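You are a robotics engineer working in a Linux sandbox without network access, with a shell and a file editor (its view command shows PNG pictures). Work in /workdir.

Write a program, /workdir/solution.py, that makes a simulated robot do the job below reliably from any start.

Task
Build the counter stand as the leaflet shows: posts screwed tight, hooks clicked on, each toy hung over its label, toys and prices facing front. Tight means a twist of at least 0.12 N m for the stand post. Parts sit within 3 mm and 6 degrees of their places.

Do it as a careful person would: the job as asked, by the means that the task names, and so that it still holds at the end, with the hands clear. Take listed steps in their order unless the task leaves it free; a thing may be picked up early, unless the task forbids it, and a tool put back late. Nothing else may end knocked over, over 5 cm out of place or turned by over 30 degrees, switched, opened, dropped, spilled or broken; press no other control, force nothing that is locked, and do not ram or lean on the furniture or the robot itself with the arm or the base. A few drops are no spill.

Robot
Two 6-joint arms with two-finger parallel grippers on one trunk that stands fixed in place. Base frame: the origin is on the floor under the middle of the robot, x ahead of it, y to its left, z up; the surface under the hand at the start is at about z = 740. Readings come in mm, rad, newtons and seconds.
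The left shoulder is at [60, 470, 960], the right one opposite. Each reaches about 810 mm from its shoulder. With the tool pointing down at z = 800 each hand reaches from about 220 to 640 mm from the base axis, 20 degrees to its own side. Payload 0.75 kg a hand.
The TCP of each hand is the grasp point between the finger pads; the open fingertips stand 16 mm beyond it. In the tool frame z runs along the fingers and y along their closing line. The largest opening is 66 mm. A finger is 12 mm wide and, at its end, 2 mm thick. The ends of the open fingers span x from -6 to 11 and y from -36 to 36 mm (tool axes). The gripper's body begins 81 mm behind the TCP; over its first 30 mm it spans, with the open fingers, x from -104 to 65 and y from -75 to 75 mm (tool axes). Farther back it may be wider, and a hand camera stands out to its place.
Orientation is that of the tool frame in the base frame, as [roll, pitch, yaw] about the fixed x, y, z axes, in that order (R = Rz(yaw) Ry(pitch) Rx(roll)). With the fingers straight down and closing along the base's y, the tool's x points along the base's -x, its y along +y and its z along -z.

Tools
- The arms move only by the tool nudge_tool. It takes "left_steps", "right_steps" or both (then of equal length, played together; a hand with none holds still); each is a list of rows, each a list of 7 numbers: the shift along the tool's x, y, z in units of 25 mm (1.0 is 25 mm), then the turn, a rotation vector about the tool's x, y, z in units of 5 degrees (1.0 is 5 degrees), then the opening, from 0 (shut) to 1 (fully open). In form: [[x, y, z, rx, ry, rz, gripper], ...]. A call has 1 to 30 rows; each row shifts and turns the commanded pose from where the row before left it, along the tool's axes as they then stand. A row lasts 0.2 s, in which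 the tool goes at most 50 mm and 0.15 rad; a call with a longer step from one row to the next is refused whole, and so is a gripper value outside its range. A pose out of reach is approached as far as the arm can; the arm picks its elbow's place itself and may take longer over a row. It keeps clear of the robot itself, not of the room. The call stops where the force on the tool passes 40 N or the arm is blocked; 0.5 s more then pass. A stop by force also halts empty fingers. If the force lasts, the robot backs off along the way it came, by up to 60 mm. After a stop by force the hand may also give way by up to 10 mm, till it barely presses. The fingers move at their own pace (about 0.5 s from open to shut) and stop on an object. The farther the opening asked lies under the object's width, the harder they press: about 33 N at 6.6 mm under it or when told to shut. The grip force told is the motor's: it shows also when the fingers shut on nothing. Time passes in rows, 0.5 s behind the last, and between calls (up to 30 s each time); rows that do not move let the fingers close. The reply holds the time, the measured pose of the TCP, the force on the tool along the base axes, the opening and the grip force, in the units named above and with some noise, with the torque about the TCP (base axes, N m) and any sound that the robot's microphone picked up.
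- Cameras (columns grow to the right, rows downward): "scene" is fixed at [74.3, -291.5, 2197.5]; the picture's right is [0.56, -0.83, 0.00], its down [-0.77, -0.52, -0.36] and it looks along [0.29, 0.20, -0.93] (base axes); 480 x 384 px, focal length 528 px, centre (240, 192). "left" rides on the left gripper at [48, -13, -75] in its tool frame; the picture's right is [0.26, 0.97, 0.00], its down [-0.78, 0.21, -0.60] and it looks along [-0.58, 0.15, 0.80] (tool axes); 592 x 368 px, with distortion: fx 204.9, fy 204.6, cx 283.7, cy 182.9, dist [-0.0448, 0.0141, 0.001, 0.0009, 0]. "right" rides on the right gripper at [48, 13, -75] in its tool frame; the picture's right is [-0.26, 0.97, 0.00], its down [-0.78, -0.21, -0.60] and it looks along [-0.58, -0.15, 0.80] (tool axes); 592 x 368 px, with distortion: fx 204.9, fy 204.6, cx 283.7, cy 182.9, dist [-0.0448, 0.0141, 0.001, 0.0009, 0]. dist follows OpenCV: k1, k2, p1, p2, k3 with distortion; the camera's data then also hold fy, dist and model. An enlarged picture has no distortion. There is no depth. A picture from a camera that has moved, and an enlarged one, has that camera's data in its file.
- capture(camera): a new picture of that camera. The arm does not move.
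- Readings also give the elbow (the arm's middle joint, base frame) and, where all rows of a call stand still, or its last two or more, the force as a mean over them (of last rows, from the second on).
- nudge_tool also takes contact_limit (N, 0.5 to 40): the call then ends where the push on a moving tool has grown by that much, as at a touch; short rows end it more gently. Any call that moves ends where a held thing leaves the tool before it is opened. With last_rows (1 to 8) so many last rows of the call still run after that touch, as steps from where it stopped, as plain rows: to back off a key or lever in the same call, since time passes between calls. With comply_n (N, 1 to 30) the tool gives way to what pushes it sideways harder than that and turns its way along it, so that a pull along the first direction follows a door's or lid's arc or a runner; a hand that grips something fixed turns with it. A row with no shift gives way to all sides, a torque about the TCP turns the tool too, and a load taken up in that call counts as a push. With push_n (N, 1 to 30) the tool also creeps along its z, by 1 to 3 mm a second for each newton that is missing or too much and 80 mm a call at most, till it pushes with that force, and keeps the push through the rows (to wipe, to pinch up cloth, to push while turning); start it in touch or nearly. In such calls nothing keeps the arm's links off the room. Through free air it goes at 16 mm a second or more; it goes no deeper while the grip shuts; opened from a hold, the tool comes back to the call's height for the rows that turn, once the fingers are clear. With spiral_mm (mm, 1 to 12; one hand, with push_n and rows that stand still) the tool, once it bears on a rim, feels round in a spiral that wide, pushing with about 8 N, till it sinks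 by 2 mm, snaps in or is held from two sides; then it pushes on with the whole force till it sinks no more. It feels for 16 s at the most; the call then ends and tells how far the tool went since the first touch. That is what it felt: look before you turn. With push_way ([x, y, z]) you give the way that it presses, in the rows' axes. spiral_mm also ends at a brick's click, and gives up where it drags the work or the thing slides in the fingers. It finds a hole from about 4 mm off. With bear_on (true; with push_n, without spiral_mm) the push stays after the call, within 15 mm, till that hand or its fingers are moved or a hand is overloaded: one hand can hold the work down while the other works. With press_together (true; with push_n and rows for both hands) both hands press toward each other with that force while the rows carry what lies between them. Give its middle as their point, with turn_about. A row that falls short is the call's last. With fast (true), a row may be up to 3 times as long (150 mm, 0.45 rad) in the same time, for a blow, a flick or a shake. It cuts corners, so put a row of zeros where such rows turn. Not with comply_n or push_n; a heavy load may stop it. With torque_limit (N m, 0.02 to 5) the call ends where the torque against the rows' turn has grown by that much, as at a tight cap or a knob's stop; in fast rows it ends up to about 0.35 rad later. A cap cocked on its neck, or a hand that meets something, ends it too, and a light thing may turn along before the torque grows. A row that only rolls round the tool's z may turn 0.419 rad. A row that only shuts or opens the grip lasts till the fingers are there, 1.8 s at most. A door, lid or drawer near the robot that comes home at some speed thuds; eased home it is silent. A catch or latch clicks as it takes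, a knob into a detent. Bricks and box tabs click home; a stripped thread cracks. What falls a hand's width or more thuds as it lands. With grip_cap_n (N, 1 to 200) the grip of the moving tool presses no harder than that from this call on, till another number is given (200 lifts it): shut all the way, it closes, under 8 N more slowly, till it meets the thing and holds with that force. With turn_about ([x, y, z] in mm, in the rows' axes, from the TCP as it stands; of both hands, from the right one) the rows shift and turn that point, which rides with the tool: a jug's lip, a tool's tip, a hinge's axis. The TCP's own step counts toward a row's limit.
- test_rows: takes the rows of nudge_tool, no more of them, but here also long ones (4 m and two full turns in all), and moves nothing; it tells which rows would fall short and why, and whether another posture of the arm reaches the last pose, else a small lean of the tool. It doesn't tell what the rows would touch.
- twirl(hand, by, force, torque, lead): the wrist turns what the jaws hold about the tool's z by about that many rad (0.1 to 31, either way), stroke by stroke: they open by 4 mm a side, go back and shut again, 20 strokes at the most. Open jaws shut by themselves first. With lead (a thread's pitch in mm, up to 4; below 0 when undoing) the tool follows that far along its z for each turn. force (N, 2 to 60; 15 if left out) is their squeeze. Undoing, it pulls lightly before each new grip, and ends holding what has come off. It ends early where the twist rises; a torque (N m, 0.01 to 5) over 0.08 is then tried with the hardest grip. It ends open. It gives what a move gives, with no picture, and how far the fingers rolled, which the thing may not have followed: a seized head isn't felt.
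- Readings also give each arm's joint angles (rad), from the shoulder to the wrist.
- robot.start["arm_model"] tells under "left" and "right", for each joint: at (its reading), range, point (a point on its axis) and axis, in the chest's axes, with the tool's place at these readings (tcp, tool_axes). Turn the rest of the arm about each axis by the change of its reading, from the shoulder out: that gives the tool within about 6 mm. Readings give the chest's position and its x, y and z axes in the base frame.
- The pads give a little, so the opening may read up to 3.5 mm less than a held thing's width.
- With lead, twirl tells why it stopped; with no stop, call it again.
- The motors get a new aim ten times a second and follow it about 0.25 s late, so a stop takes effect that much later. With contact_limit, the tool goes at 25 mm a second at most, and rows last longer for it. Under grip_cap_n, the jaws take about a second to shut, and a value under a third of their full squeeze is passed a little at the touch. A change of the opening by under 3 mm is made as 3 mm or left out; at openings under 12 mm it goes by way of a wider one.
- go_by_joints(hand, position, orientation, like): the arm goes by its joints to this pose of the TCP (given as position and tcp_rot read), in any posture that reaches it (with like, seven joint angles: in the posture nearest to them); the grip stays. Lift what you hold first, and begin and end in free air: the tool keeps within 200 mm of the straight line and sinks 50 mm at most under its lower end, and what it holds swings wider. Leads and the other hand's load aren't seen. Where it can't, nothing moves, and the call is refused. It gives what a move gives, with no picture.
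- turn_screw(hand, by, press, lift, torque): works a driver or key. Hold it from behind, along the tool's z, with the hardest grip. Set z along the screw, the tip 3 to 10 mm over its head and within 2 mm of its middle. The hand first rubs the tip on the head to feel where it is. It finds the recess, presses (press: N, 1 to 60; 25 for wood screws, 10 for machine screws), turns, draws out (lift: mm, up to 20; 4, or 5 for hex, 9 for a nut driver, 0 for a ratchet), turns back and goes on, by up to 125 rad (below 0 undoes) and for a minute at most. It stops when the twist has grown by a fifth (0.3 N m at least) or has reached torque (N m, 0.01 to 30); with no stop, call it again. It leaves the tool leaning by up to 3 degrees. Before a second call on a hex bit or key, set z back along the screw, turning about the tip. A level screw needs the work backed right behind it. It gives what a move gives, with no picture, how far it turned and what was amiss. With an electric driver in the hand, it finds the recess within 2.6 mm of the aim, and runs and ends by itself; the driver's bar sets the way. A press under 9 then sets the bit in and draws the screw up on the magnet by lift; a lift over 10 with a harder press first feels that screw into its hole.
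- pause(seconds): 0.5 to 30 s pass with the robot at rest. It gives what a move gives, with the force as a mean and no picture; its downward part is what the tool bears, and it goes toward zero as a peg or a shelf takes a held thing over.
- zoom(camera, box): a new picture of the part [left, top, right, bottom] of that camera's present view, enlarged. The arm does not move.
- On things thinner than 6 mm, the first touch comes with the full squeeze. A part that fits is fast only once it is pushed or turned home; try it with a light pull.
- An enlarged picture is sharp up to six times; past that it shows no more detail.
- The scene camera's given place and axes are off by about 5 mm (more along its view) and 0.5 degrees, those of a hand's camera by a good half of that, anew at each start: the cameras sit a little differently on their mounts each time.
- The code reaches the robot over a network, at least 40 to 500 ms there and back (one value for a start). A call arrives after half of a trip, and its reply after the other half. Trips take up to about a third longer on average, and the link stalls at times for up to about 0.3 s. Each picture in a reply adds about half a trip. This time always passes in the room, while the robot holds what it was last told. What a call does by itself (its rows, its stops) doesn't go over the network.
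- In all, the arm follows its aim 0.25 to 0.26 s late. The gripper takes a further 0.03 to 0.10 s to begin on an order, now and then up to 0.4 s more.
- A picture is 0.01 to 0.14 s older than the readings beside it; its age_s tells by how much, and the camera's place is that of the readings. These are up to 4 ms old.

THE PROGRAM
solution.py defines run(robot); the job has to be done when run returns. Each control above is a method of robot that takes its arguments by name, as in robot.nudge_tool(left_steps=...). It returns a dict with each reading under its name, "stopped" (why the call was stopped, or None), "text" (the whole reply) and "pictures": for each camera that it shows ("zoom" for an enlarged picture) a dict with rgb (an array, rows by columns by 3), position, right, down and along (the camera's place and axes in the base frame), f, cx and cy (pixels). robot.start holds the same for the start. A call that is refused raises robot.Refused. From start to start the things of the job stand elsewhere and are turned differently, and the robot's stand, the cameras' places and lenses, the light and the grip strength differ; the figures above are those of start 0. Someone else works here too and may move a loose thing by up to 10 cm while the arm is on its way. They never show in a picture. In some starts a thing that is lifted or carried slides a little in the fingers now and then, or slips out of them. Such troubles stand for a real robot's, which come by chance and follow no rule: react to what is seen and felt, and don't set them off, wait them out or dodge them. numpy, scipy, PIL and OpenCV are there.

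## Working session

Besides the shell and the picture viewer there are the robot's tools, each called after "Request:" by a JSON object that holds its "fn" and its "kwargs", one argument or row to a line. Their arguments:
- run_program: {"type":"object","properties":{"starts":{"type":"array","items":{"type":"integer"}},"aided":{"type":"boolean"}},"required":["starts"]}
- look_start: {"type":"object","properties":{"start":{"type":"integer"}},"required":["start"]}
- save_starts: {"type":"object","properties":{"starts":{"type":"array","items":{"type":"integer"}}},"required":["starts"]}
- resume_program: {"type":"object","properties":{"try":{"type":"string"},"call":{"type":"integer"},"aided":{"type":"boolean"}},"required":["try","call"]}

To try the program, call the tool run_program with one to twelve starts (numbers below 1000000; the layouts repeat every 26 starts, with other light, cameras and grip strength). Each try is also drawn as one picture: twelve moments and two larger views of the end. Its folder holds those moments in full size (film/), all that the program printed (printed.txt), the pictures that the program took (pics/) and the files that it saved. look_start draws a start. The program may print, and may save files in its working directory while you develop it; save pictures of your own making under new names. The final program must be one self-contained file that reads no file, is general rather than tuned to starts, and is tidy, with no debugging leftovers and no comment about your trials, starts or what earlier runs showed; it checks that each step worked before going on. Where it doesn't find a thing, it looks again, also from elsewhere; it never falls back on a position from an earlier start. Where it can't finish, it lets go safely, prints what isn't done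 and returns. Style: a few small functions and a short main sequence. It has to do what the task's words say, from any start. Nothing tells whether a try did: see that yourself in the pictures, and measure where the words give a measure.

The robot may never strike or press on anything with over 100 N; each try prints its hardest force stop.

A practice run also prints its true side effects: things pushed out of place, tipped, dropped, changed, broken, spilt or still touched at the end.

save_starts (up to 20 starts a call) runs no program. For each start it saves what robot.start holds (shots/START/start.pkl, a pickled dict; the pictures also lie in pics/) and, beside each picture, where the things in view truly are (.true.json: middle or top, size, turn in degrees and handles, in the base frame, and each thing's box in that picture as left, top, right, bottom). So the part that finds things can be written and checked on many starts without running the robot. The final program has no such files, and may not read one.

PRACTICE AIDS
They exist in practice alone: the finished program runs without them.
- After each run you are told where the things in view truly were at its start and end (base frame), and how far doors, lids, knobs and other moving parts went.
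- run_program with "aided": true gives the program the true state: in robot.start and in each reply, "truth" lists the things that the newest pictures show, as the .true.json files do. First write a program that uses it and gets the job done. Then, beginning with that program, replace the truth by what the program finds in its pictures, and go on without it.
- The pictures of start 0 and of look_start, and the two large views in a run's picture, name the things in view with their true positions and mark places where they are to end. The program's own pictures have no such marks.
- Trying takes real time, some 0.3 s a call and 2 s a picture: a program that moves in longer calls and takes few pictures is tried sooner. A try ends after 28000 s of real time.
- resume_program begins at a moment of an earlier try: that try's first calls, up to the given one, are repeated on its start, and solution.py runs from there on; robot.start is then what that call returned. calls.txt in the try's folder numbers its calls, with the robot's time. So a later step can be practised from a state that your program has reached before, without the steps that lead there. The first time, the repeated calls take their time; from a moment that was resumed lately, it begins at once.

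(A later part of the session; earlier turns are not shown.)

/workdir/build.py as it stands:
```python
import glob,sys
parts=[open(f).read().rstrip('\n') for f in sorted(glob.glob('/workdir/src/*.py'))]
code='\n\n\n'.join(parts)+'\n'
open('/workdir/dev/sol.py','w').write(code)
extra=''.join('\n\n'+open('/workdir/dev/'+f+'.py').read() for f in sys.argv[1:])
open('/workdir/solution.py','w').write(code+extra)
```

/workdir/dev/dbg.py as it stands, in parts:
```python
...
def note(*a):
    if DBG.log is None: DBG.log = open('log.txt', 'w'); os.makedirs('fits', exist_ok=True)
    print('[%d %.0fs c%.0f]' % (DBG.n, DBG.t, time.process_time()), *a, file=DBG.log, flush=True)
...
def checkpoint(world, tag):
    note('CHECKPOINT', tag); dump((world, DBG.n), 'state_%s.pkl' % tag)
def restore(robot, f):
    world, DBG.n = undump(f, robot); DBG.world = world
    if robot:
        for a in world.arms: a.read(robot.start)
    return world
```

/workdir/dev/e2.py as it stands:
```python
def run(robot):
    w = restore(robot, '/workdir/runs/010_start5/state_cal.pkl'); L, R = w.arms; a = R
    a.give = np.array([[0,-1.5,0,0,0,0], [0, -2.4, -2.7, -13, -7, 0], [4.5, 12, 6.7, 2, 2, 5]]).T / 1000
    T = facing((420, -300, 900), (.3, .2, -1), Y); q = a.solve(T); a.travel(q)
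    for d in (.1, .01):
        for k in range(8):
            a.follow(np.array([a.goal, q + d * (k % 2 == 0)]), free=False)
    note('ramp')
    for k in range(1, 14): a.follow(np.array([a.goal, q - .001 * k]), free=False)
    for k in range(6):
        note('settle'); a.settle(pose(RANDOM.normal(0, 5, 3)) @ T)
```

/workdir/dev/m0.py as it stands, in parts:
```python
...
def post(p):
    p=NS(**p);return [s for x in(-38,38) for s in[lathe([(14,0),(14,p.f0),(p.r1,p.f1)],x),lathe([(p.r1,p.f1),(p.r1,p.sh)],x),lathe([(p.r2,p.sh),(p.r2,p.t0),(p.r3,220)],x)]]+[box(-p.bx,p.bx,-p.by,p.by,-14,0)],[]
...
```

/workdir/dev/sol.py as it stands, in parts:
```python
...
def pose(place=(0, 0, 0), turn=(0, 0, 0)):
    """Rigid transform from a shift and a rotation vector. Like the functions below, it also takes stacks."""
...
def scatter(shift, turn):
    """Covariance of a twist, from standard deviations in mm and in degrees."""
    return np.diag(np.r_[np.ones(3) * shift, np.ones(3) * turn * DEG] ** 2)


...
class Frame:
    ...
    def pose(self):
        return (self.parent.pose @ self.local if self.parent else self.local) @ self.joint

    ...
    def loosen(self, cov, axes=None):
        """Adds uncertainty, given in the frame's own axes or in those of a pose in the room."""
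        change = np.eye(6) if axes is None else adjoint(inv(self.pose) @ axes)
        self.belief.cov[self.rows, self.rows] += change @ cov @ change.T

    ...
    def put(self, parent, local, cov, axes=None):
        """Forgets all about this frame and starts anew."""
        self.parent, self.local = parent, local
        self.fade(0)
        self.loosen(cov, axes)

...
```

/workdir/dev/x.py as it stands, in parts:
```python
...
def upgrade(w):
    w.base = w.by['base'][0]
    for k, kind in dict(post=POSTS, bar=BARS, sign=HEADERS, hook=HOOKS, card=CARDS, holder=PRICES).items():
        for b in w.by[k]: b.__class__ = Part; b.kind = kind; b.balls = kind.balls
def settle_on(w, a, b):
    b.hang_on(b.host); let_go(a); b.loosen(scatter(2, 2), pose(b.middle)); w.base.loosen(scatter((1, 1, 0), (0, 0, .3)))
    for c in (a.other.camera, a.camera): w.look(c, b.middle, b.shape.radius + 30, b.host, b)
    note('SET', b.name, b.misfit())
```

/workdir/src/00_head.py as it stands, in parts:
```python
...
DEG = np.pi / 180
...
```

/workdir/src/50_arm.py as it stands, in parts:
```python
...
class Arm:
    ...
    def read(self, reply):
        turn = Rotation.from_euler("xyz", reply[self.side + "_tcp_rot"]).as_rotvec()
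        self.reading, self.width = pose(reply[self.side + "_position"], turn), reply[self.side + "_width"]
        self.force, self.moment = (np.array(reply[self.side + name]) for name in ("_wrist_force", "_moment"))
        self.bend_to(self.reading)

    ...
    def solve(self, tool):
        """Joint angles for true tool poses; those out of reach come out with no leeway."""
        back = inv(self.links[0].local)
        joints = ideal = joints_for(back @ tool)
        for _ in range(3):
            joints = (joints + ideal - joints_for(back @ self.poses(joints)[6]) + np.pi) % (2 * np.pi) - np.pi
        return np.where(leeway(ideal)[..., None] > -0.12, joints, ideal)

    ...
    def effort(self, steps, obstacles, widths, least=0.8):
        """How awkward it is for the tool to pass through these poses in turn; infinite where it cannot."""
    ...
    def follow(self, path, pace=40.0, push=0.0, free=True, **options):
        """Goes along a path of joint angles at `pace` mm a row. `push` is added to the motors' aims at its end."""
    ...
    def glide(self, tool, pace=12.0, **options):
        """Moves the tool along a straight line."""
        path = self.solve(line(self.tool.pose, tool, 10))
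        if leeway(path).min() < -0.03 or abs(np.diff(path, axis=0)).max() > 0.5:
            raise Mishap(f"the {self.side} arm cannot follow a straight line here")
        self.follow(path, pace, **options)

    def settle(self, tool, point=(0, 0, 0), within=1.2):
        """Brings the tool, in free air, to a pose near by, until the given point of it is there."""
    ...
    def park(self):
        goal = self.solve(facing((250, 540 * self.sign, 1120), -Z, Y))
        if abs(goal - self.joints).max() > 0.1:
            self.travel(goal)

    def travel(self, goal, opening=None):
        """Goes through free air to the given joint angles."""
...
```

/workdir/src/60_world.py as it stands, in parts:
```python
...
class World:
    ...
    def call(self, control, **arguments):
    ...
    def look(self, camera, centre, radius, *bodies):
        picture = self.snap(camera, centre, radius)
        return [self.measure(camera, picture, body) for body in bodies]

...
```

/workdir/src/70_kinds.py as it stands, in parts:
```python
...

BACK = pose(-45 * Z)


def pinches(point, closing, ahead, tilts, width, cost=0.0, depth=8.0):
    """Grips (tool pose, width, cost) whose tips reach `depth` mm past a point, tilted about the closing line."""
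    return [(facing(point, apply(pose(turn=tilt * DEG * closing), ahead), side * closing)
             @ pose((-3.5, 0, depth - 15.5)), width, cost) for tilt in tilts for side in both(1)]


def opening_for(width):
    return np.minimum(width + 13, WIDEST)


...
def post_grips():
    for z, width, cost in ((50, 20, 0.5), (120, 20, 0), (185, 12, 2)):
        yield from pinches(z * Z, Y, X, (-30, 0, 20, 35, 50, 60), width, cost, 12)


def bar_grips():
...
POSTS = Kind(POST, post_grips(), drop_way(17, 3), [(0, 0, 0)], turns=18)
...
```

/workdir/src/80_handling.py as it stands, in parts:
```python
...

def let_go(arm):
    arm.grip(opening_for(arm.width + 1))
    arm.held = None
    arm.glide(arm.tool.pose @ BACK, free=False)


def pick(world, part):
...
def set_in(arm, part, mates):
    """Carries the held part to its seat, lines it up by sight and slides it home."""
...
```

```bash
cd /workdir && ./lg 019 . 135 | tail -70
```

```text
[283 0s c2] PICK post1 0 0 6 6 5.279554332772576 4.372199321526869 177
[284 604s c2] move r 2 604.2s tcp [248.6 -539.2 1121.5] miss [-1.4 0.7 1.5] dq [1.3 -10.3 1.8 -0.1 -1.5 7.8] F [-0.3 -0.6 0.3] w 66.0
[286 612s c2] move l 3 6.5s tcp [543.5 390.4 826.4] miss [-5.6 -2.3 -2.1] dq [-4.9 -10.2 20.9 3.8 -14 1.2] F [0.4 -0.7 -0.5] w 33.3
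[287 614s c2] move l 2 1.6s tcp [545.9 392.7 827.3] miss [-3.1 0 -1.1] dq [-1.7 -4.9 9.1 -7 -3.9 2.2] F [-0.6 0.9 0.5] w 33.3
[288 614s c2] fit l_post1 ok share 0.87 sur 0.9 inno [0.4 -0.8 0.1 0 -0.1 0.2] at [584.9 413.4 863.9]
[289 616s c2] move l 4 2.2s tcp [566.3 404.7 812.6] miss [-1.9 1.1 -0.7] dq [1 -3 6.8 -1.4 -1.8 0] F [-1.7 0.8 -0.8] w 33.3
[290 617s c2] move l 2 1.6s tcp [568.9 403.1 812.7] miss [0.7 -0.5 -0.6] dq [1.2 1.2 -3.1 -3.2 -5.6 8] F [1 -0.6 -0.6] w 33.3
[291 617s c2] fit l_post1 ok share 0.84 sur 0.4 inno [0.1 -0.2 0.2 0.1 0.1 -0.2] at [584.8 413.4 864]
[292 619s c2] move l 3 2.0s tcp [580 410.9 802.1] miss [-1 -0.1 -1] dq [0.4 -1.1 1 -9.4 -5.3 8.1] F [-1.5 -0.6 -1.5] w 33.3
[294 623s c2] move l 6 2.2s tcp [581 410.4 842.8] miss [0.8 -0.8 -0.1] dq [-0.3 1.5 -1.5 4.8 -2 -3] F [1.6 -0.5 -2.4] w 19.0
[294 623s c2] SEAT inf
[294 623s c2] HANDOVER post1 4.389586247147939 [14.61 15.29 15.12 15.04 15.26 15.16 14.85 15.49 15.3 15.29 15.32 15.28]
[295 630s c3] move l 4 6.9s tcp [397.2 -29.6 871.2] miss [-0.6 1.9 -1.3] dq [2 -4.7 11.6 5.4 -7.1 -8] F [1.3 -3.4 -2.6] w 19.0
[296 634s c3] move r 2 4.6s tcp [449.2 -160.5 1018] miss [-0.1 0.1 -0.2] dq [0.9 3 -4.5 -0.5 3.9 -2.3] F [-3.3 -2.2 -1.6] w 66.0
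[298 635s c3] fit r_post1 ok share 0.63 sur 1.2 inno [-1.8 2.2 4.6 -0.4 -0.4 1.3] at [388.2 -53.3 931.3]
[299 635s c3] fit l_post1 ok share 0.84 sur 2.0 inno [1.2 -1.1 -2.1 0.5 0.5 0.2] at [386.6 -52 929.8]
[302 644s c3] move r 2 8.2s tcp [398.1 -85.1 974.2] miss [-0.3 -1.1 -1.5] dq [-0.8 -1.3 6.2 -1.6 -2.6 -7.7] F [-0.3 0 0] w 33.0
[303 644s c3] fit r_post1 ok share 0.80 sur 1.1 inno [0.8 0.1 -0.7 0 -0.1 -0.1] at [387.3 -51.4 929]
[304 647s c3] move r 4 2.3s tcp [390.3 -67.7 955.3] miss [0.6 -1 -0.3] dq [-3 2.4 -2.3 0.8 5.3 -3.4] F [-0.1 0.6 0.1] w 33.0
[305 647s c3] fit r_post1 ok share 0.80 sur 0.9 inno [-0.3 -0.2 -0.5 -0.2 0 -0.3] at [387.5 -51.1 929]
[306 649s c3] move r 3 2.0s tcp [382.6 -55 941.3] miss [-1 0.5 -1.5] dq [1.6 2.6 1.4 1.6 0.2 3.5] F [-2.5 -1.2 -1.2] w 33.0
[309 653s c3] move l 6 2.2s tcp [363.6 -15.4 897.7] miss [1.3 -0.6 1.3] dq [1.6 0.5 -3 5.1 0.1 -4] F [0.3 -2.4 0.3] w 33.3
[309 653s c3] SEAT 0.3921928932956523
[311 663s c3] move l 3 9.8s tcp [250.5 540.9 1120.6] miss [0.4 0.9 0.6] dq [0.9 3.2 -4.4 2.5 1.9 2.5] F [-0.7 0.2 0.6] w 33.3
[312 667s c3] move r 2 4.3s tcp [568 -120.3 915.9] miss [1.1 -1 -1.3] dq [-3 4.8 -4.8 0.6 4.3 3] F [-0.2 -0.1 0.2] w 19.0
[313 673s c3] move l 2 6.4s tcp [448.5 -75.1 837] miss [-3 1.3 -2.2] dq [1.4 -1.9 6.6 14.4 14 -13.3] F [-1 2 -0.8] w 33.3
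[315 674s c3] fit l_post1 ok share 0.75 sur 0.4 inno [0.1 1.2 -0.8 0.5 -1.8 0.9] at [567.2 -122.6 902.3]
[315 674s c3] fit l_base0 ok share 0.90 sur 3.1 inno [1.8 1 0.3 0 0.2 0.1] at [524.9 49.8 752.5]
[316 674s c3] fit r_post1 ok share 0.85 sur 2.9 inno [0.2 -0.6 0.3 -0.5 2 -0.3] at [566.5 -122.1 902.1]
[316 674s c3] fit r_base0 ok share 0.98 sur 2.6 inno [-0.9 -0.7 -0.7 0 -0.2 -0.2] at [524.9 50.2 752.5]
[317 674s c3] fit l_post1 ok share 0.93 sur 6.2 inno [-0.2 -0.2 1.8 -0.2 0 -0.8] at [567.3 -122.5 903.4]
[317 674s c3] fit l_base0 ok share 0.90 sur 1.2 inno [0.5 0.6 -0.3 0.2 0.1 -0.1] at [524.8 50.6 752.5]
[318 674s c3] fit r_post1 ok share 0.88 sur 0.4 inno [0 0 -0.1 -0.1 -0.1 -1.2] at [567.4 -122.3 903.6]
[318 674s c3] fit r_base0 ok share 0.98 sur 0.5 inno [-0.4 0 0 0.1 -0.1 0] at [524.8 50.8 752.5]
[319 674s c3] fit s_post1 ok share 0.94 sur 1.4 inno [0.9 0.3 -0.2 -0.1 0.1 0.7] at [566.8 -121.9 903.6]
[319 674s c3] fit s_base0 ok share 0.97 sur 3.0 inno [1 0.1 -0.5 -0.2 0.1 0.2] at [524.8 50.2 752.5]
[320 677s c3] move r 4 3.1s tcp [566.3 -119.9 894.2] miss [-1.3 0.1 1.3] dq [0.7 -3.1 -0.1 -2.9 7 -1.1] F [-4.1 -1.7 0.7] w 19.0
[321 679s c3] move r 2 1.6s tcp [567.6 -121.1 891.8] miss [-0.1 -1.1 -1.2] dq [0.4 -1 3.4 -7.8 -3.3 6.7] F [-3.5 -2.1 -0.3] w 19.0
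[322 681s c3] move r 2 1.6s tcp [567.3 -119.7 891.6] miss [-0.4 0.4 -1.3] dq [-0.3 4.3 -3.8 1.5 5.5 -4] F [-0.6 0.5 -0.2] w 19.0
[323 681s c3] fit l_post1 ok share 0.80 sur 1.6 inno [0.1 -0.8 0.1 -0.2 0 -0.8] at [567.3 -120.7 877.8]
[323 681s c3] fit l_base0 ok share 0.86 sur 0.4 inno [0 0.1 0 0 0.1 0] at [524.8 50.2 752.5]
[324 681s c3] fit r_post1 ok share 0.88 sur 0.1 inno [0 0 -0.1 -0.1 0 -0.1] at [568.1 -120.2 878.9]
[324 681s c3] fit r_base0 ok share 0.95 sur 3.3 inno [-1 0.5 0.5 0 -0.1 -0.1] at [524.8 50.2 752.5]
[325 681s c4] fit s_post1 ok share 0.93 sur 1.6 inno [-0.1 0.8 -0.1 0 -0.1 0.1] at [567.7 -120.8 878.7]
[325 681s c4] fit s_base0 ok share 0.96 sur 0.7 inno [0.1 0 -0.4 -0.1 0 0.1] at [524.9 50 752.5]
[326 683s c4] move r 2 2.3s tcp [567.2 -120.5 891.4] miss [-0.3 -0.2 -1.6] dq [0.4 0.3 4.7 1.6 -4.9 -0.3] F [0.7 0.9 -1.1] w 19.0
[327 684s c4] move r 2 1.6s tcp [567.8 -119.9 892.1] miss [0.2 0.4 -0.9] dq [0.3 1.2 2 4.6 -4.7 -2.1] F [0.3 0.1 -0.4] w 19.0
[328 686s c4] move r 3 2.0s tcp [568 -120.2 879.8] miss [0.4 0.2 0.9] dq [0.2 -0.3 -2.4 -2.2 0.9 -4.3] F [-1.3 -0.2 0.5] w 19.0
[329 686s c4] fit l_post1 ok share 0.73 sur 1.1 inno [-0.5 0.9 -0.5 -0.3 0.7 -0.1] at [567.3 -122.8 865.3]
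[329 686s c4] fit l_base0 ok share 0.96 sur 0.6 inno [0.6 0.2 -0.2 0.1 0.1 0.2] at [524.9 50.1 752.5]
[329 686s c4] STEP (array([[1.51, 1.51, 3.39]]), array([-0.47, 0.75, 0.08]))
[331 690s c4] move r 6 2.2s tcp [561.8 -147.9 914.3] miss [2.1 -0.3 -0.2] dq [-0.9 3.4 -5.5 -3.5 -3.2 -0.8] F [2.8 1.5 -1.2] w 33.0
[332 690s c4] fit l_base0 ok share 0.99 sur 2.2 inno [1.3 0.2 -0.3 0.1 0.2 0.3] at [524.5 50.1 752.5]
[332 690s c4] fit l_post1 ok share 0.71 sur 0.2 inno [-0.6 -0.5 -0.1 0.4 -0.3 -0.5] at [568 -122.8 865.3]
[333 690s c4] fit r_base0 ok share 0.97 sur 0.6 inno [-0.2 0.4 0.1 0 -0.1 -0.1] at [524.8 50.1 752.5]
[333 690s c4] fit r_post1 ok share 0.86 sur 1.6 inno [1.2 0.2 0.4 -0.1 0 -0.4] at [567.2 -122.2 865.6]
[333 690s c4] SET post1 (array([[0.94, 0.7 , 3.62]]), array([-0.12, 0.51, -0.51]))
[333 690s c4] CHECKPOINT post2
```

```bash
cd /workdir && python - <<'EOF'
p='/workdir/src/70_kinds.py'; s=open(p).read()
s=s.replace('''(-30, 0, 20, 35, 50, 60), width, cost, 12)
''','''(-30, 0, 20, 35, 50, 60), width, cost, 12)
    yield from pinches(13 * Z, Y, X, (28, 33, 38), 28, 4, 6)
''')
open(p,'w').write(s)
EOF
cat >> src/80_handling.py <<'EOF'


def longest_swing(arm, post, width):
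    """Tool poses, given from the base, of the longest clockwise swing round a post where it is so wide."""
    orbit = post.seat @ pose(turn=-np.arange(0, 720, 6)[:, None, None] * DEG * Z) @ POSTS.grips[0, POSTS.widths == width]
    tools, obstacles = post.host.pose @ orbit, arm.world.obstacles(arm, post, alone=True)
    fine = arm.effort([tools[:-1], tools[1:], tools[1:] @ BACK], obstacles, opening_for(width), 3) < np.inf
    runs = np.array(list(itertools.accumulate(fine, lambda run, good: (run + 1) * good, initial=0 * fine[0])))
    end, grip = np.unravel_index(runs.argmax(), runs.shape)
    note('SWING', runs.max(0) * 6)  # DEV
    return orbit[end + 1 - runs.max():end + 1, grip][:45]


def twist(arm, post, width, turns, **k):
    """Turns a post stroke by stroke until the fingers slip on it. Returns the twist felt then, in N m."""
    world, base, felt = arm.world, post.host, []
    swing = longest_swing(arm, post, width)
    swing = swing[max(0, len(swing) // 2 - int(turns * 30)):][:int(turns * 60)]
    arm.travel(arm.solve(base.pose @ swing[0] @ BACK), opening_for(width))
    arm.glide(base.pose @ swing[0])
    for stroke in range(int(np.ceil(turns * 60 / len(swing)))):
        if stroke:
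            arm.follow(arm.solve(base.pose @ swing[::-1]))
        arm.settle(base.pose @ swing[0], within=1.5)
        arm.grip(0, **k)
        for some in np.array_split(arm.solve(base.pose @ swing[1:]), 4):
            arm.follow(np.vstack([arm.goal, some]), 25, free=False)
            felt.append(arm.moment[2])
        note('FELT', arm.width, np.array(felt[-4:]))  # DEV
        arm.grip(opening_for(width))
        base.loosen(scatter((2, 2, 0), (0, 0, 1)), post.pose)
        world.look(world.scene, base.middle, 200, base)
        if np.mean(felt[-4:]) > 0.12:
            break
    arm.glide(arm.tool.pose @ BACK)
    return np.mean(felt[-4:])
EOF
cat > dev/e6.py <<'EOF'
def run(robot):
    w = restore(robot, '/workdir/runs/019_start5/state_post2.pkl'); L, R = w.arms; upgrade(w)
    b = w.by['post'][1]; L.park()
    def tr(): note('TRUTH', [(t['centre'], t['yaw']) for t in w.call('capture', camera='scene')['truth'] if 'post' in t['name'] or 'base' in t['name']])
    for k in range(4): twist(R, b, 20, 1, grip_cap_n=9); tr()
    twist(R, b, 20, .4, grip_cap_n=200); tr()
    twist(R, b, 28, .25); tr(); b.put(w.base, b.seat, scatter(.1, .1)); checkpoint(w, 'posts')
    b = w.by['bar'][0]; b.host, b.seat = w.base, pose((0, 42, 154))
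    a = set_in(pick(w, b), b, w.by['post']); settle_on(w, a, b); checkpoint(w, 'bar')
EOF
python build.py dbg x e6
```

```text
(no output)
```

Request:
{"fn": "resume_program", "kwargs": {
  "try": "019_start5",
  "call": 333,
  "aided": true
}}

```text
start 5: the program crashed; ended at 1086 s after 159 calls; force stops 0; side effects: ps post1 is still touched; picture: runs/020_start5/film.png
truly, at the start (base frame, mm): stand base middle [525.0, 50.0, 752.0], turned -90.0 degrees; hook bar middle [410.0, 50.0, 765.0], turned -90.0 degrees; yellow toy card middle [592.0, 489.0, 751.0], turned -10.0 degrees; blue toy card middle [269.0, 470.0, 751.0], turned 88.0 degrees; green toy card middle [666.0, 324.0, 751.0], turned 69.0 degrees; pink toy card middle [458.0, 490.0, 755.0], turned -112.0 degrees; price ticket holder middle [285.0, -294.0, 753.0], turned -50.0 degrees; price ticket holder middle [463.0, -347.0, 753.0], turned -50.0 degrees; price ticket holder middle [454.0, -262.0, 753.0], turned 33.0 degrees; price ticket holder middle [274.0, -98.0, 753.0], turned -94.0 degrees; header sign middle [322.0, 50.0, 770.0], turned -90.0 degrees; stand post middle [585.0, 413.0, 864.0], turned -90.0 degrees; stand post middle [585.0, 337.0, 864.0], turned -90.0 degrees; display hook middle [587.0, -162.0, 750.0], turned 164.0 degrees; display hook middle [556.0, -262.0, 782.0], turned -90.0 degrees; display hook middle [556.0, -308.0, 782.0], turned -90.0 degrees
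truly, at the end (base frame, mm): stand base middle [520.0, 48.0, 752.0], turned -91.0 degrees; hook bar middle [410.0, 50.0, 765.0], turned -90.0 degrees; yellow toy card middle [592.0, 489.0, 751.0], turned -10.0 degrees; blue toy card middle [269.0, 470.0, 751.0], turned 88.0 degrees; green toy card middle [666.0, 324.0, 751.0], turned 69.0 degrees; pink toy card middle [458.0, 490.0, 755.0], turned -112.0 degrees; price ticket holder middle [463.0, -347.0, 753.0], turned -50.0 degrees; price ticket holder middle [454.0, -262.0, 753.0], turned 33.0 degrees; price ticket holder middle [274.0, -98.0, 753.0], turned -94.0 degrees; header sign middle [322.0, 50.0, 770.0], turned -90.0 degrees; stand post middle [558.0, -124.0, 862.0], turned 116.0 degrees; stand post middle [565.0, 220.0, 862.0], turned -91.0 degrees; display hook middle [587.0, -162.0, 750.0], turned 165.0 degrees; display hook middle [556.0, -262.0, 782.0], turned -90.0 degrees; display hook middle [556.0, -308.0, 782.0], turned -90.0 degrees; display hook middle [560.0, -442.0, 762.0], turned 89.0 degrees
Traceback (most recent call last):
  File "solution.py", line 1252, in run
    twist(R, b, 28, .25); tr(); b.put(w.base, b.seat, scatter(.1, .1)); checkpoint(w, 'posts')
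    ~~~~~^^^^^^^^^^^^^^^
  File "solution.py", line 1148, in twist
    arm.follow(np.vstack([arm.goal, some]), 25, free=False)
    ~~~~~~~~~~^^^^^^^^^^^^^^^^^^^^^^^^^^^^^^^^^^^^^^^^^^^^^
  File "solution.py", line 1176, in <lambda>
    old = getattr(cls, name); setattr(cls, name, lambda *a, **k: f(old, *a, **k))
                                                                 ~^^^^^^^^^^^^^^
  File "solution.py", line 1204, in _
    t = DBG.t; old(self, path, *a, **k)
               ~~~^^^^^^^^^^^^^^^^^^^^^
  File "solution.py", line 680, in follow
    path = np.vstack([np.linspace(a, b, 16) for a, b in itertools.pairwise(path)])
ValueError: need at least one array to concatenate
```

```bash
cd /workdir && ./lg 020 '[A-Z]{3}' 175 | tail -50
```

```text
[334 697s c1] SWING [0 0 0 0 0 18 18 60 0 0 6 54 66 66 54 54 138 138]
[342 719s c1] FELT 19.7 [0.02 -0.06 0.02 -0.04]
[351 741s c1] FELT 19.7 [0.02 0 -0.01 0]
[362 767s c1] FELT 19.7 [0.01 0 -0.05 -0.01]
[366 771s c1] TEXT ['taken']
[366 771s c1] TRUTH [([524.0, 50.0, 752.0], -90.0), ([567.0, -122.0, 865.0], 106.0), ([566.0, 222.0, 862.0], -90.0)]
[366 771s c1] SWING [0 0 0 0 0 18 18 60 0 0 6 54 66 66 54 54 138 132]
[376 800s c1] FELT 19.4 [0 0.03 0.02 0.05]
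[386 826s c1] FELT 19.4 [0.01 0.06 0.06 0]
[394 848s c1] FELT 19.4 [-0.01 -0.07 0.08 0.06]
[398 852s c1] TEXT ['taken']
[398 852s c1] TRUTH [([525.0, 50.0, 752.0], -90.0), ([567.0, -121.0, 863.0], 83.0), ([566.0, 222.0, 862.0], -90.0)]
[398 852s c1] SWING [0 0 0 0 0 18 18 60 0 0 6 54 66 66 54 54 138 132]
[407 879s c2] FELT 19.7 [0.03 -0.02 0.05 -0.04]
[415 901s c2] FELT 19.7 [-0.07 -0.01 0 0.03]
[425 928s c2] FELT 19.4 [0 -0.02 -0.06 0.09]
[429 931s c2] TEXT ['taken']
[429 931s c2] TRUTH [([525.0, 50.0, 752.0], -90.0), ([567.0, -122.0, 862.0], 135.0), ([566.0, 222.0, 862.0], -90.0)]
[429 931s c2] SWING [0 0 0 0 0 18 18 60 0 0 6 54 66 66 54 54 138 132]
[437 959s c2] FELT 19.4 [0.05 -0.01 -0.03 0.09]
[446 984s c2] FELT 19.4 [-0.1 -0.01 0.05 0]
[454 1007s c2] FELT 19.0 [-0.1 -0.02 0.06 0.08]
[458 1010s c2] TEXT ['taken']
[458 1010s c2] TRUTH [([524.0, 50.0, 752.0], -90.0), ([567.0, -122.0, 862.0], 133.0), ([566.0, 222.0, 862.0], -90.0)]
[458 1010s c2] SWING [0 0 0 0 0 18 18 60 0 0 6 54 66 66 54 54 138 132]
[467 1037s c3] FELT 19.0 [0.01 0.07 0.29 -0.12]
[477 1062s c3] FELT 13.6 [0.14 0.06 0.19 0.38]
[481 1066s c3] TEXT ['taken']
[481 1066s c3] TRUTH [([520.0, 49.0, 752.0], -91.0), ([559.0, -124.0, 862.0], 116.0), ([565.0, 220.0, 862.0], -91.0)]
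[481 1066s c3] SWING [0 0 0 12 0 24]
```

```bash
cd /workdir && ./lg 020 '^\[4[67]' 135 | sed 's/dq \[[^]]*\]//' | tail -22
```

```text
[460 1019s c2] move r 6 2.2s tcp [569.8 -120.5 878.3] miss [2 0.5 1.4]  F [4.2 1.8 0] w 33.3
[461 1021s c2] move r 2 1.6s tcp [567.6 -121.8 873.7] miss [-0.2 -0.8 -3.2]  F [-2.4 -0.4 -0.7] w 33.3
[462 1022s c2] move r 2 1.6s tcp [568.4 -120.6 875.4] miss [0.6 0.4 -1.5]  F [6.6 3 -0.3] w 33.3
[464 1027s c3] move r 7 3.3s tcp [566.8 -122.2 875.5] miss [-1.2 -1.2 -1.4]  F [3.4 2.4 -2.2] w 19.0
[465 1031s c3] move r 7 4.0s tcp [566.3 -122.8 876] miss [-2 -1.5 -0.9]  F [1.3 1.6 -0.2] w 19.0
[466 1034s c3] move r 6 3.2s tcp [566.2 -121.6 875.9] miss [-2.1 -0.1 -1]  F [1.6 0.2 -0.3] w 19.0
[467 1037s c3] move r 6 3.0s tcp [569 -121.9 875.2] miss [0.8 -0.2 -1.7]  F [1.2 4.5 1.7] w 19.0
[467 1037s c3] FELT 19.0 [0.01 0.07 0.29 -0.12]
[469 1038s c3] fit s_base0 ok share 0.97 sur 0.3 inno [0 0 -0.2 -0.1 0 0] at [525.2 50.3 752.5]
[470 1044s c3] move r 23 6.5s tcp [568.3 -122.5 878.3] miss [0.5 -1.4 1.4]  F [-0.2 -0.9 -0.5] w 33.0
[471 1046s c3] move r 2 1.6s tcp [569.4 -121.4 877.7] miss [1.6 -0.3 0.8]  F [2.5 1.3 0] w 33.0
[472 1048s c3] move r 2 1.7s tcp [567.9 -120.4 876.5] miss [0.1 0.7 -0.4]  F [2.3 1 0.3] w 33.0
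[474 1052s c3] move r 7 3.2s tcp [567 -118 876.6] miss [-1 3.1 -0.2]  F [8.9 4.9 -0.3] w 17.3
[475 1056s c3] move r 7 4.0s tcp [567.2 -121.1 877.5] miss [-1.1 0.3 0.6]  F [5.6 4.3 -2.8] w 15.6
[476 1059s c3] move r 6 3.2s tcp [571.3 -125.7 877.2] miss [3 -4.1 0.3]  F [3.5 1.3 -1.6] w 15.0
[477 1062s c3] move r 6 3.0s tcp [573.6 -135 877] miss [5.4 -13.2 0.1]  F [-11.4 -14.6 -0.8] w 13.6
[477 1062s c3] FELT 13.6 [0.14 0.06 0.19 0.38]
[479 1063s c3] fit s_base0 ok share 0.96 sur 11.8 inno [1.7 -4.3 -0.4 -0.1 0 -1.3] at [520.8 48.6 752.5]
```

```bash
cd /workdir && python - <<'EOF'
p='/workdir/src/80_handling.py'; s=open(p).read()
s=s[:s.index("def twist(")]+'''def twist(arm, post, width, bits):
    """Turns a post, at most so many bits, until the fingers slip on it. Returns the twist then felt, in N m."""
    world, base, felt = arm.world, post.host, []
    swing = longest_swing(arm, post, width)
    if len(swing) < 4:
        return 0.0
    stroke = np.array_split(np.arange(1, len(swing)), 1 + len(swing) // 7)
    arm.travel(arm.solve(base.pose @ swing[0] @ BACK), opening_for(width))
    for bit in itertools.islice(itertools.cycle(stroke), bits):
        if arm.opening:
            if felt and bit[0] == 1:
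                arm.follow(arm.solve(base.pose @ swing[::-1]))
            arm.settle(base.pose @ swing[bit[0] - 1], within=1.8)
            arm.grip(0)
        arm.follow(np.vstack([arm.goal, arm.solve(base.pose @ swing[bit])]), 25, free=False)
        felt.append(arm.moment[2])
        note('FELT', arm.width, felt[-1], np.mean(felt[-8:]).round(2))  # DEV
        if bit is stroke[-1] or arm.width < width - 1.6 or sum(felt[-3:]) > 0.27:
            arm.grip(opening_for(width))
            base.loosen(scatter((2, 2, 0), (0, 0, 1)), post.pose)
            world.look(world.scene, base.middle, 200, base)
        if sum(felt[-8:]) > 8 * TIGHT:
            break
    let_go(arm, width)
    return np.mean(felt[-8:])
'''
s=s.replace('''def let_go(arm):
    arm.grip(opening_for(arm.width + 1))''','''def let_go(arm, width=0):
    arm.grip(opening_for(width or arm.width + 1))''')
open(p,'w').write(s)
p='/workdir/src/70_kinds.py'; s=open(p).read()
s=s.replace("(28, 33, 38), 28","(30, 36, 42), 28").replace("BACK = pose(-45 * Z)\n","BACK = pose(-45 * Z)\nTIGHT = 0.12\n")
open(p,'w').write(s)
EOF
cat > dev/e6.py <<'EOF'
def run(robot):
    w = restore(robot, '/workdir/runs/019_start5/state_post2.pkl'); L, R = w.arms; upgrade(w)
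    b = w.by['post'][1]; L.park()
    def tr(): note('TRUTH', [(t['centre'], t['yaw']) for t in w.call('capture', camera='scene')['truth'] if 'post' in t['name'] or 'base' in t['name']])
    twist(R, b, 20, 60); tr()
    twist(R, b, 28, 3); tr(); b.put(w.base, b.seat, scatter(.1, .1)); checkpoint(w, 'posts')
    b = w.by['bar'][0]; b.host, b.seat = w.base, pose((0, 42, 154))
    a = set_in(pick(w, b), b, w.by['post']); settle_on(w, a, b); checkpoint(w, 'bar')
EOF
python build.py dbg x e6
```

```text
(no output)
```

Request:
{"fn": "resume_program", "kwargs": {
  "try": "019_start5",
  "call": 333,
  "aided": true
}}

```text
start 5: the program ran to its end; ended at 1064 s after 191 calls; force stops 0; side effects: none; picture: runs/021_start5/film.png
truly, at the start (base frame, mm): stand base middle [525.0, 50.0, 752.0], turned -90.0 degrees; hook bar middle [410.0, 50.0, 765.0], turned -90.0 degrees; yellow toy card middle [592.0, 489.0, 751.0], turned -10.0 degrees; blue toy card middle [269.0, 470.0, 751.0], turned 88.0 degrees; green toy card middle [666.0, 324.0, 751.0], turned 69.0 degrees; pink toy card middle [458.0, 490.0, 755.0], turned -112.0 degrees; price ticket holder middle [285.0, -294.0, 753.0], turned -50.0 degrees; price ticket holder middle [463.0, -347.0, 753.0], turned -50.0 degrees; price ticket holder middle [454.0, -262.0, 753.0], turned 33.0 degrees; price ticket holder middle [274.0, -98.0, 753.0], turned -94.0 degrees; header sign middle [322.0, 50.0, 770.0], turned -90.0 degrees; stand post middle [585.0, 413.0, 864.0], turned -90.0 degrees; stand post middle [585.0, 337.0, 864.0], turned -90.0 degrees; display hook middle [587.0, -162.0, 750.0], turned 164.0 degrees; display hook middle [556.0, -262.0, 782.0], turned -90.0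 degrees; display hook middle [556.0, -308.0, 782.0], turned -90.0 degrees
truly, at the end (base frame, mm): stand base middle [524.0, 50.0, 752.0], turned -90.0 degrees; hook bar middle [564.0, 50.0, 917.0], turned -90.0 degrees; yellow toy card middle [592.0, 489.0, 751.0], turned -10.0 degrees; blue toy card middle [269.0, 470.0, 751.0], turned 88.0 degrees; green toy card middle [666.0, 324.0, 751.0], turned 69.0 degrees; pink toy card middle [458.0, 490.0, 755.0], turned -112.0 degrees; price ticket holder middle [285.0, -294.0, 753.0], turned -50.0 degrees; price ticket holder middle [463.0, -347.0, 753.0], turned -50.0 degrees; price ticket holder middle [454.0, -262.0, 753.0], turned 33.0 degrees; price ticket holder middle [274.0, -98.0, 753.0], turned -94.0 degrees; header sign middle [322.0, 50.0, 770.0], turned -90.0 degrees; stand post middle [567.0, -122.0, 862.0], turned 132.0 degrees; stand post middle [566.0, 222.0, 862.0], turned -90.0 degrees; display hook middle [587.0, -162.0, 750.0], turned 164.0 degrees; display hook middle [556.0, -262.0, 782.0], turned -90.0 degrees; display hook middle [556.0, -308.0, 782.0], turned -90.0 degrees
```

```bash
cd /workdir && ./lg 021 'FELT' | cut -d' ' -f5,6 | tr '\n' ';'; echo; ./lg 021 '[A-Z]{3}' 175 | grep -v FELT | tail -50
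```

```text
19.0 -0.04;19.0 0.0;19.0 -0.08;19.0 0.0;19.0 0.01;19.0 -0.01;19.0 -0.09;19.0 0.03;19.0 0.01;19.0 0.0;19.0 -0.06;19.0 -0.01;19.0 -0.06;19.0 0.01;19.0 -0.13;19.0 0.02;19.0 -0.01;19.0 -0.02;19.0 0.01;19.0 -0.07;19.0 -0.09;19.0 -0.04;19.0 0.03;19.0 -0.04;19.0 0.05;19.0 -0.01;19.0 -0.06;19.0 -0.02;19.0 -0.06;19.0 -0.02;19.0 0.04;19.0 0.01;19.0 0.24;19.0 0.13;19.0 0.17;19.0 -0.04;19.0 0.15;19.0 0.14;19.0 -0.14;19.0 0.25;19.0 0.15;19.0 0.21;19.0 0.19;19.0 0.11;
[334 697s c1] SWING [0 0 0 0 0 18 18 60 0 0 6 54 66 66 54 54 138 138]
[456 959s c2] TEXT ['taken']
[456 959s c2] TRUTH [([524.0, 50.0, 752.0], -90.0), ([567.0, -122.0, 862.0], 132.0), ([566.0, 222.0, 862.0], -90.0)]
[456 959s c2] SWING [0 6 0 18 0]
[457 959s c2] TEXT ['taken']
[457 959s c2] TRUTH [([524.0, 50.0, 752.0], -90.0), ([567.0, -122.0, 862.0], 132.0), ([566.0, 222.0, 862.0], -90.0)]
[457 959s c2] CHECKPOINT posts
[457 959s c3] PICK bar0 0 0 0 9 9.87404761218966 7.0889729639217105 56
[470 987s c4] SEAT inf
[470 987s c4] HANDOVER bar0 7.089032008647313 [17.65 17.75 19.7 20.06 19.87 20.12 20.39 20.35 21.63 22.3 22.88 23.11]
[486 1016s c5] SEAT 1.0988530125322546
[491 1031s c5] fit l_post0 FAIL share 0.00 sur 0.0 inno [0 0 0 0 0 0.] at [566.7 221.8 861.9]
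[492 1031s c5] fit r_post0 FAIL share 0.54 sur 1.6 inno [-1.8 -0.8 0.9 0.4 -0.3 0.1] at [566.7 221.7 861.9]
[492 1031s c5] fit r_post1 FAIL share 0.00 sur 0.0 inno [0 0 0 0 0 0.] at [566.9 -122.4 862]
[493 1031s c5] fit l_post0 FAIL share 0.00 sur 0.0 inno [0 0 0 0 0 0.] at [566.7 221.7 861.9]
[494 1031s c5] fit r_post0 FAIL share 0.00 sur 0.0 inno [0 0 0 0 0 0.] at [566.7 221.6 861.9]
[494 1031s c5] fit r_post1 FAIL share 0.00 sur 0.0 inno [0 0 0 0 0 0.] at [566.8 -122.5 862]
[495 1031s c5] fit s_post1 FAIL share 0.00 sur 0.0 inno [0 0 0 0 0 0.] at [567 -122.3 862]
[496 1031s c5] fit l_post0 FAIL share 0.00 sur 0.0 inno [0 0 0 0 0 0.] at [565.7 222.4 862]
[497 1031s c5] fit r_post1 FAIL share 0.00 sur 0.0 inno [0 0 0 0 0 -0.] at [567.1 -122.3 862.1]
[498 1031s c5] fit s_post0 FAIL share 0.00 sur 0.0 inno [0 0 0 0 0 -0.] at [565.3 222 863.2]
[504 1042s c6] fit l_post0 FAIL share 0.00 sur 0.0 inno [0 0 0 0 0 0.] at [565.3 221.9 863.2]
[505 1042s c6] fit r_post0 FAIL share 0.00 sur 0.0 inno [0 0 0 0 0 -0.] at [565.3 221.9 863.1]
[505 1042s c6] fit r_post1 FAIL share 0.00 sur 0.0 inno [0 0 0 0 0 -0.] at [566.6 -122.8 862.1]
[506 1042s c6] fit s_post1 FAIL share 0.00 sur 0.0 inno [0 0 0 0 0 0.] at [566.6 -122.8 862.1]
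[507 1042s c6] fit l_post0 FAIL share 0.00 sur 0.0 inno [0 0 0 0 0 0.] at [565.1 221.7 863.3]
[508 1042s c6] fit r_post0 FAIL share 0.53 sur 0.9 inno [-0.1 -0.3 0.6 0 0.1 0] at [565.1 221.7 863.3]
[508 1042s c6] fit r_post1 FAIL share 0.00 sur 0.0 inno [0 0 0 0 0 -0.] at [566.4 -122.8 862.2]
[509 1042s c6] fit s_post0 FAIL share 0.00 sur 0.0 inno [0 0 0 0 0 -0.] at [565 221.6 863.4]
[516 1054s c6] fit l_post0 FAIL share 0.00 sur 0.0 inno [0 0 0 0 0 0.] at [565 221.6 863.4]
[516 1054s c6] STEP (array([[-0.3 , -0.73, 71.98],
[518 1057s c6] fit l_post0 FAIL share 0.00 sur 0.0 inno [0 0 0 0 0 0.] at [564.9 222.5 863.4]
[518 1057s c6] fit l_post1 FAIL share 0.55 sur 0.1 inno [-0.1 0 -0.1 0.1 0 0] at [566.5 -121.8 862.2]
[518 1057s c6] STEP (array([[0.13, -2.13, 35.84],
[520 1060s c6] fit l_post0 FAIL share 0.00 sur 0.0 inno [0 0 0 0 0 0.] at [564.9 222.5 863.4]
[520 1060s c6] STEP (array([[-0.91, -1.37, 3.58],
[524 1064s c7] SET bar0 (array([[0 , -2.31, -0.68],
[524 1064s c7] CHECKPOINT bar
```

```bash
cd /workdir && grep -n "arange\|range(" dev/e2.py dev/e3.py | cut -c1-200; cat > dev/e6.py <<'EOF'
def run(robot):
    w = restore(robot, '/workdir/runs/012_start5/state_free.pkl'); L, R = w.arms; upgrade(w)
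    b = w.by['post'][0]; R.park(); b.host, b.seat = w.base, pose((-172, 42, 12))
    def tr(): note('TRUTH', [(t['centre'], t['yaw']) for t in w.call('capture', camera='scene')['truth'] if 'post' in t['name'] or 'base' in t['name']])
    tr(); L.grip(33, grip_cap_n=6); twist(L, b, 20, 34); tr(); twist(L, b, 20, 4); tr()
    for cap in (12, 18, 200): L.grip(33, grip_cap_n=cap); twist(L, b, 20, 2); tr()
    for k in range(2): twist(L, b, 28, 4); tr()
EOF
python build.py dbg x e6
```

```text
dev/e2.py:6:        for k in range(8):
dev/e2.py:9:    for k in range(1, 14): a.follow(np.array([a.goal, q - .001 * k]), free=False)
dev/e2.py:10:    for k in range(6):
dev/e3.py:3:    S = pose(turn=np.arange(0, 360, 10)[:, None] * DEG * Z)
```

Request:
{"fn": "resume_program", "kwargs": {
  "try": "012_start5",
  "call": 163,
  "aided": true
}}

```text
start 5: the program crashed; ended at 705 s after 153 calls; force stops 1, the hardest at 40 N; side effects: ps card holder was pushed out of place; ps base is still touched; picture: runs/022_start5/film.png
truly, at the start (base frame, mm): stand base middle [525.0, 50.0, 752.0], turned -90.0 degrees; hook bar middle [410.0, 50.0, 765.0], turned -90.0 degrees; yellow toy card middle [592.0, 489.0, 751.0], turned -10.0 degrees; blue toy card middle [269.0, 470.0, 751.0], turned 88.0 degrees; green toy card middle [666.0, 324.0, 751.0], turned 69.0 degrees; pink toy card middle [458.0, 490.0, 755.0], turned -112.0 degrees; price ticket holder middle [285.0, -294.0, 753.0], turned -50.0 degrees; price ticket holder middle [463.0, -347.0, 753.0], turned -50.0 degrees; price ticket holder middle [454.0, -262.0, 753.0], turned 33.0 degrees; price ticket holder middle [274.0, -98.0, 753.0], turned -94.0 degrees; header sign middle [322.0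, 50.0, 770.0], turned -90.0 degrees; stand post middle [585.0, 413.0, 864.0], turned -90.0 degrees; stand post middle [585.0, 337.0, 864.0], turned -90.0 degrees; display hook middle [587.0, -162.0, 750.0], turned 164.0 degrees; display hook middle [556.0, -262.0, 782.0], turned -90.0 degrees; display hook middle [556.0, -308.0, 782.0], turned -90.0 degrees
truly, at the end (base frame, mm): stand base middle [522.0, 51.0, 752.0], turned -89.0 degrees; hook bar middle [410.0, 50.0, 765.0], turned -90.0 degrees; yellow toy card middle [625.0, 495.0, 751.0], turned 2.0 degrees; blue toy card middle [269.0, 470.0, 751.0], turned 88.0 degrees; green toy card middle [666.0, 324.0, 751.0], turned 69.0 degrees; pink toy card middle [552.0, 556.0, 752.0], turned -33.0 degrees; price ticket holder middle [285.0, -294.0, 753.0], turned -50.0 degrees; price ticket holder middle [463.0, -347.0, 753.0], turned -50.0 degrees; price ticket holder middle [454.0, -262.0, 753.0], turned 33.0 degrees; price ticket holder middle [274.0, -98.0, 753.0], turned -94.0 degrees; header sign middle [322.0, 50.0, 770.0], turned -90.0 degrees; stand post middle [595.0, 410.0, 864.0], turned -95.0 degrees; stand post middle [562.0, 224.0, 862.0], turned -89.0 degrees; display hook middle [587.0, -162.0, 750.0], turned 164.0 degrees; display hook middle [556.0, -262.0, 782.0], turned -90.0 degrees; display hook middle [556.0, -308.0, 782.0], turned -90.0 degrees
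Traceback (most recent call last):
  File "solution.py", line 1255, in run
    for k in range(2): twist(L, b, 28, 4); tr()
                       ~~~~~^^^^^^^^^^^^^
  File "solution.py", line 1148, in twist
    arm.settle(base.pose @ swing[bit[0] - 1], within=1.8)
    ~~~~~~~~~~^^^^^^^^^^^^^^^^^^^^^^^^^^^^^^^^^^^^^^^^^^^
  File "solution.py", line 723, in settle
    self.glide(tool)
    ~~~~~~~~~~^^^^^^
  File "solution.py", line 715, in glide
    self.follow(path, pace, **options)
    ~~~~~~~~~~~^^^^^^^^^^^^^^^^^^^^^^^
  File "solution.py", line 1179, in <lambda>
    old = getattr(cls, name); setattr(cls, name, lambda *a, **k: f(old, *a, **k))
                                                                 ~^^^^^^^^^^^^^^
  File "solution.py", line 1207, in _
    t = DBG.t; old(self, path, *a, **k)
               ~~~^^^^^^^^^^^^^^^^^^^^^
  File "solution.py", line 692, in follow
    self.play(commands, **options)
    ~~~~~~~~~^^^^^^^^^^^^^^^^^^^^^
  File "solution.py", line 665, in play
    self.send(some.tolist(), **options)
    ~~~~~~~~~^^^^^^^^^^^^^^^^^^^^^^^^^^
  File "solution.py", line 672, in send
    raise Mishap(reply["stopped"])
<run_path>.Mishap: stopped in row 4 (left hand): the force on the tool passed its limit at 40 N (the readings are from after the stop); the commanded pose is now the measured one
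```

```bash
cd /workdir && ./lg 022 'FELT' | cut -d' ' -f6 | tr '\n' ' '; echo; ./lg 022 'TRUTH|SWING|TEXT' 175 | grep -v taken | tail -50
```

```text
0.1 0.11 0.06 0.11 0.04 0.05 -0.04 0.0 0.06 0.06 0.06 0.06 0.08 0.05 0.06 0.03 -0.07 0.02 0.01 0.11 0.06 0.01 0.04 0.09 0.07 0.02 0.01 -0.05 0.03 0.04 0.03 0.09 -0.05 0.07 0.1 0.04 0.02 0.02 0.08 0.19 0.2 -0.01 0.12 0.2 0.63 0.53 
[166 348s c1] TRUTH [([525.0, 50.0, 752.0], -90.0), ([585.0, 413.0, 864.0], -90.0), ([567.0, 222.0, 866.0], -90.0)]
[167 349s c1] SWING [0 0 0 0 0 42 48 78 0 0 48 54 78 78 78 78 180 180]
[242 561s c2] TRUTH [([525.0, 50.0, 752.0], -90.0), ([585.0, 413.0, 864.0], -90.0), ([567.0, 222.0, 862.0], -68.0)]
[242 561s c2] SWING [0 0 0 0 0 42 48 78 0 0 48 54 78 78 78 78 180 180]
[255 592s c2] TRUTH [([525.0, 50.0, 752.0], -90.0), ([585.0, 413.0, 864.0], -90.0), ([567.0, 222.0, 862.0], -70.0)]
[256 593s c2] SWING [0 0 0 0 0 42 48 78 0 0 48 54 78 78 78 78 180 180]
[267 617s c2] TRUTH [([525.0, 50.0, 752.0], -90.0), ([585.0, 413.0, 864.0], -90.0), ([566.0, 222.0, 862.0], -77.0)]
[268 618s c2] SWING [0 0 0 0 0 42 48 78 0 0 48 54 78 78 78 78 180 180]
[278 638s c3] TRUTH [([524.0, 50.0, 752.0], -90.0), ([585.0, 413.0, 864.0], -90.0), ([565.0, 223.0, 862.0], -82.0)]
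[279 639s c3] SWING [0 0 0 0 0 42 48 78 0 0 42 54 78 78 78 78 180 180]
[290 660s c3] TRUTH [([522.0, 51.0, 752.0], -89.0), ([585.0, 413.0, 864.0], -90.0), ([562.0, 224.0, 862.0], -89.0)]
[290 660s c3] SWING [0 30 0 42 42]
[314 700s c3] TRUTH [([522.0, 51.0, 752.0], -89.0), ([595.0, 410.0, 864.0], -95.0), ([561.0, 224.0, 862.0], -89.0)]
[314 700s c3] SWING [0 30 0 42 42]
[316 705s c3] TEXT ['stops so far: 1, the hardest at 40 N', 'stopped in row 4 (left hand): the force on the tool passed its limit at 40 N (the readings are from after the stop
```

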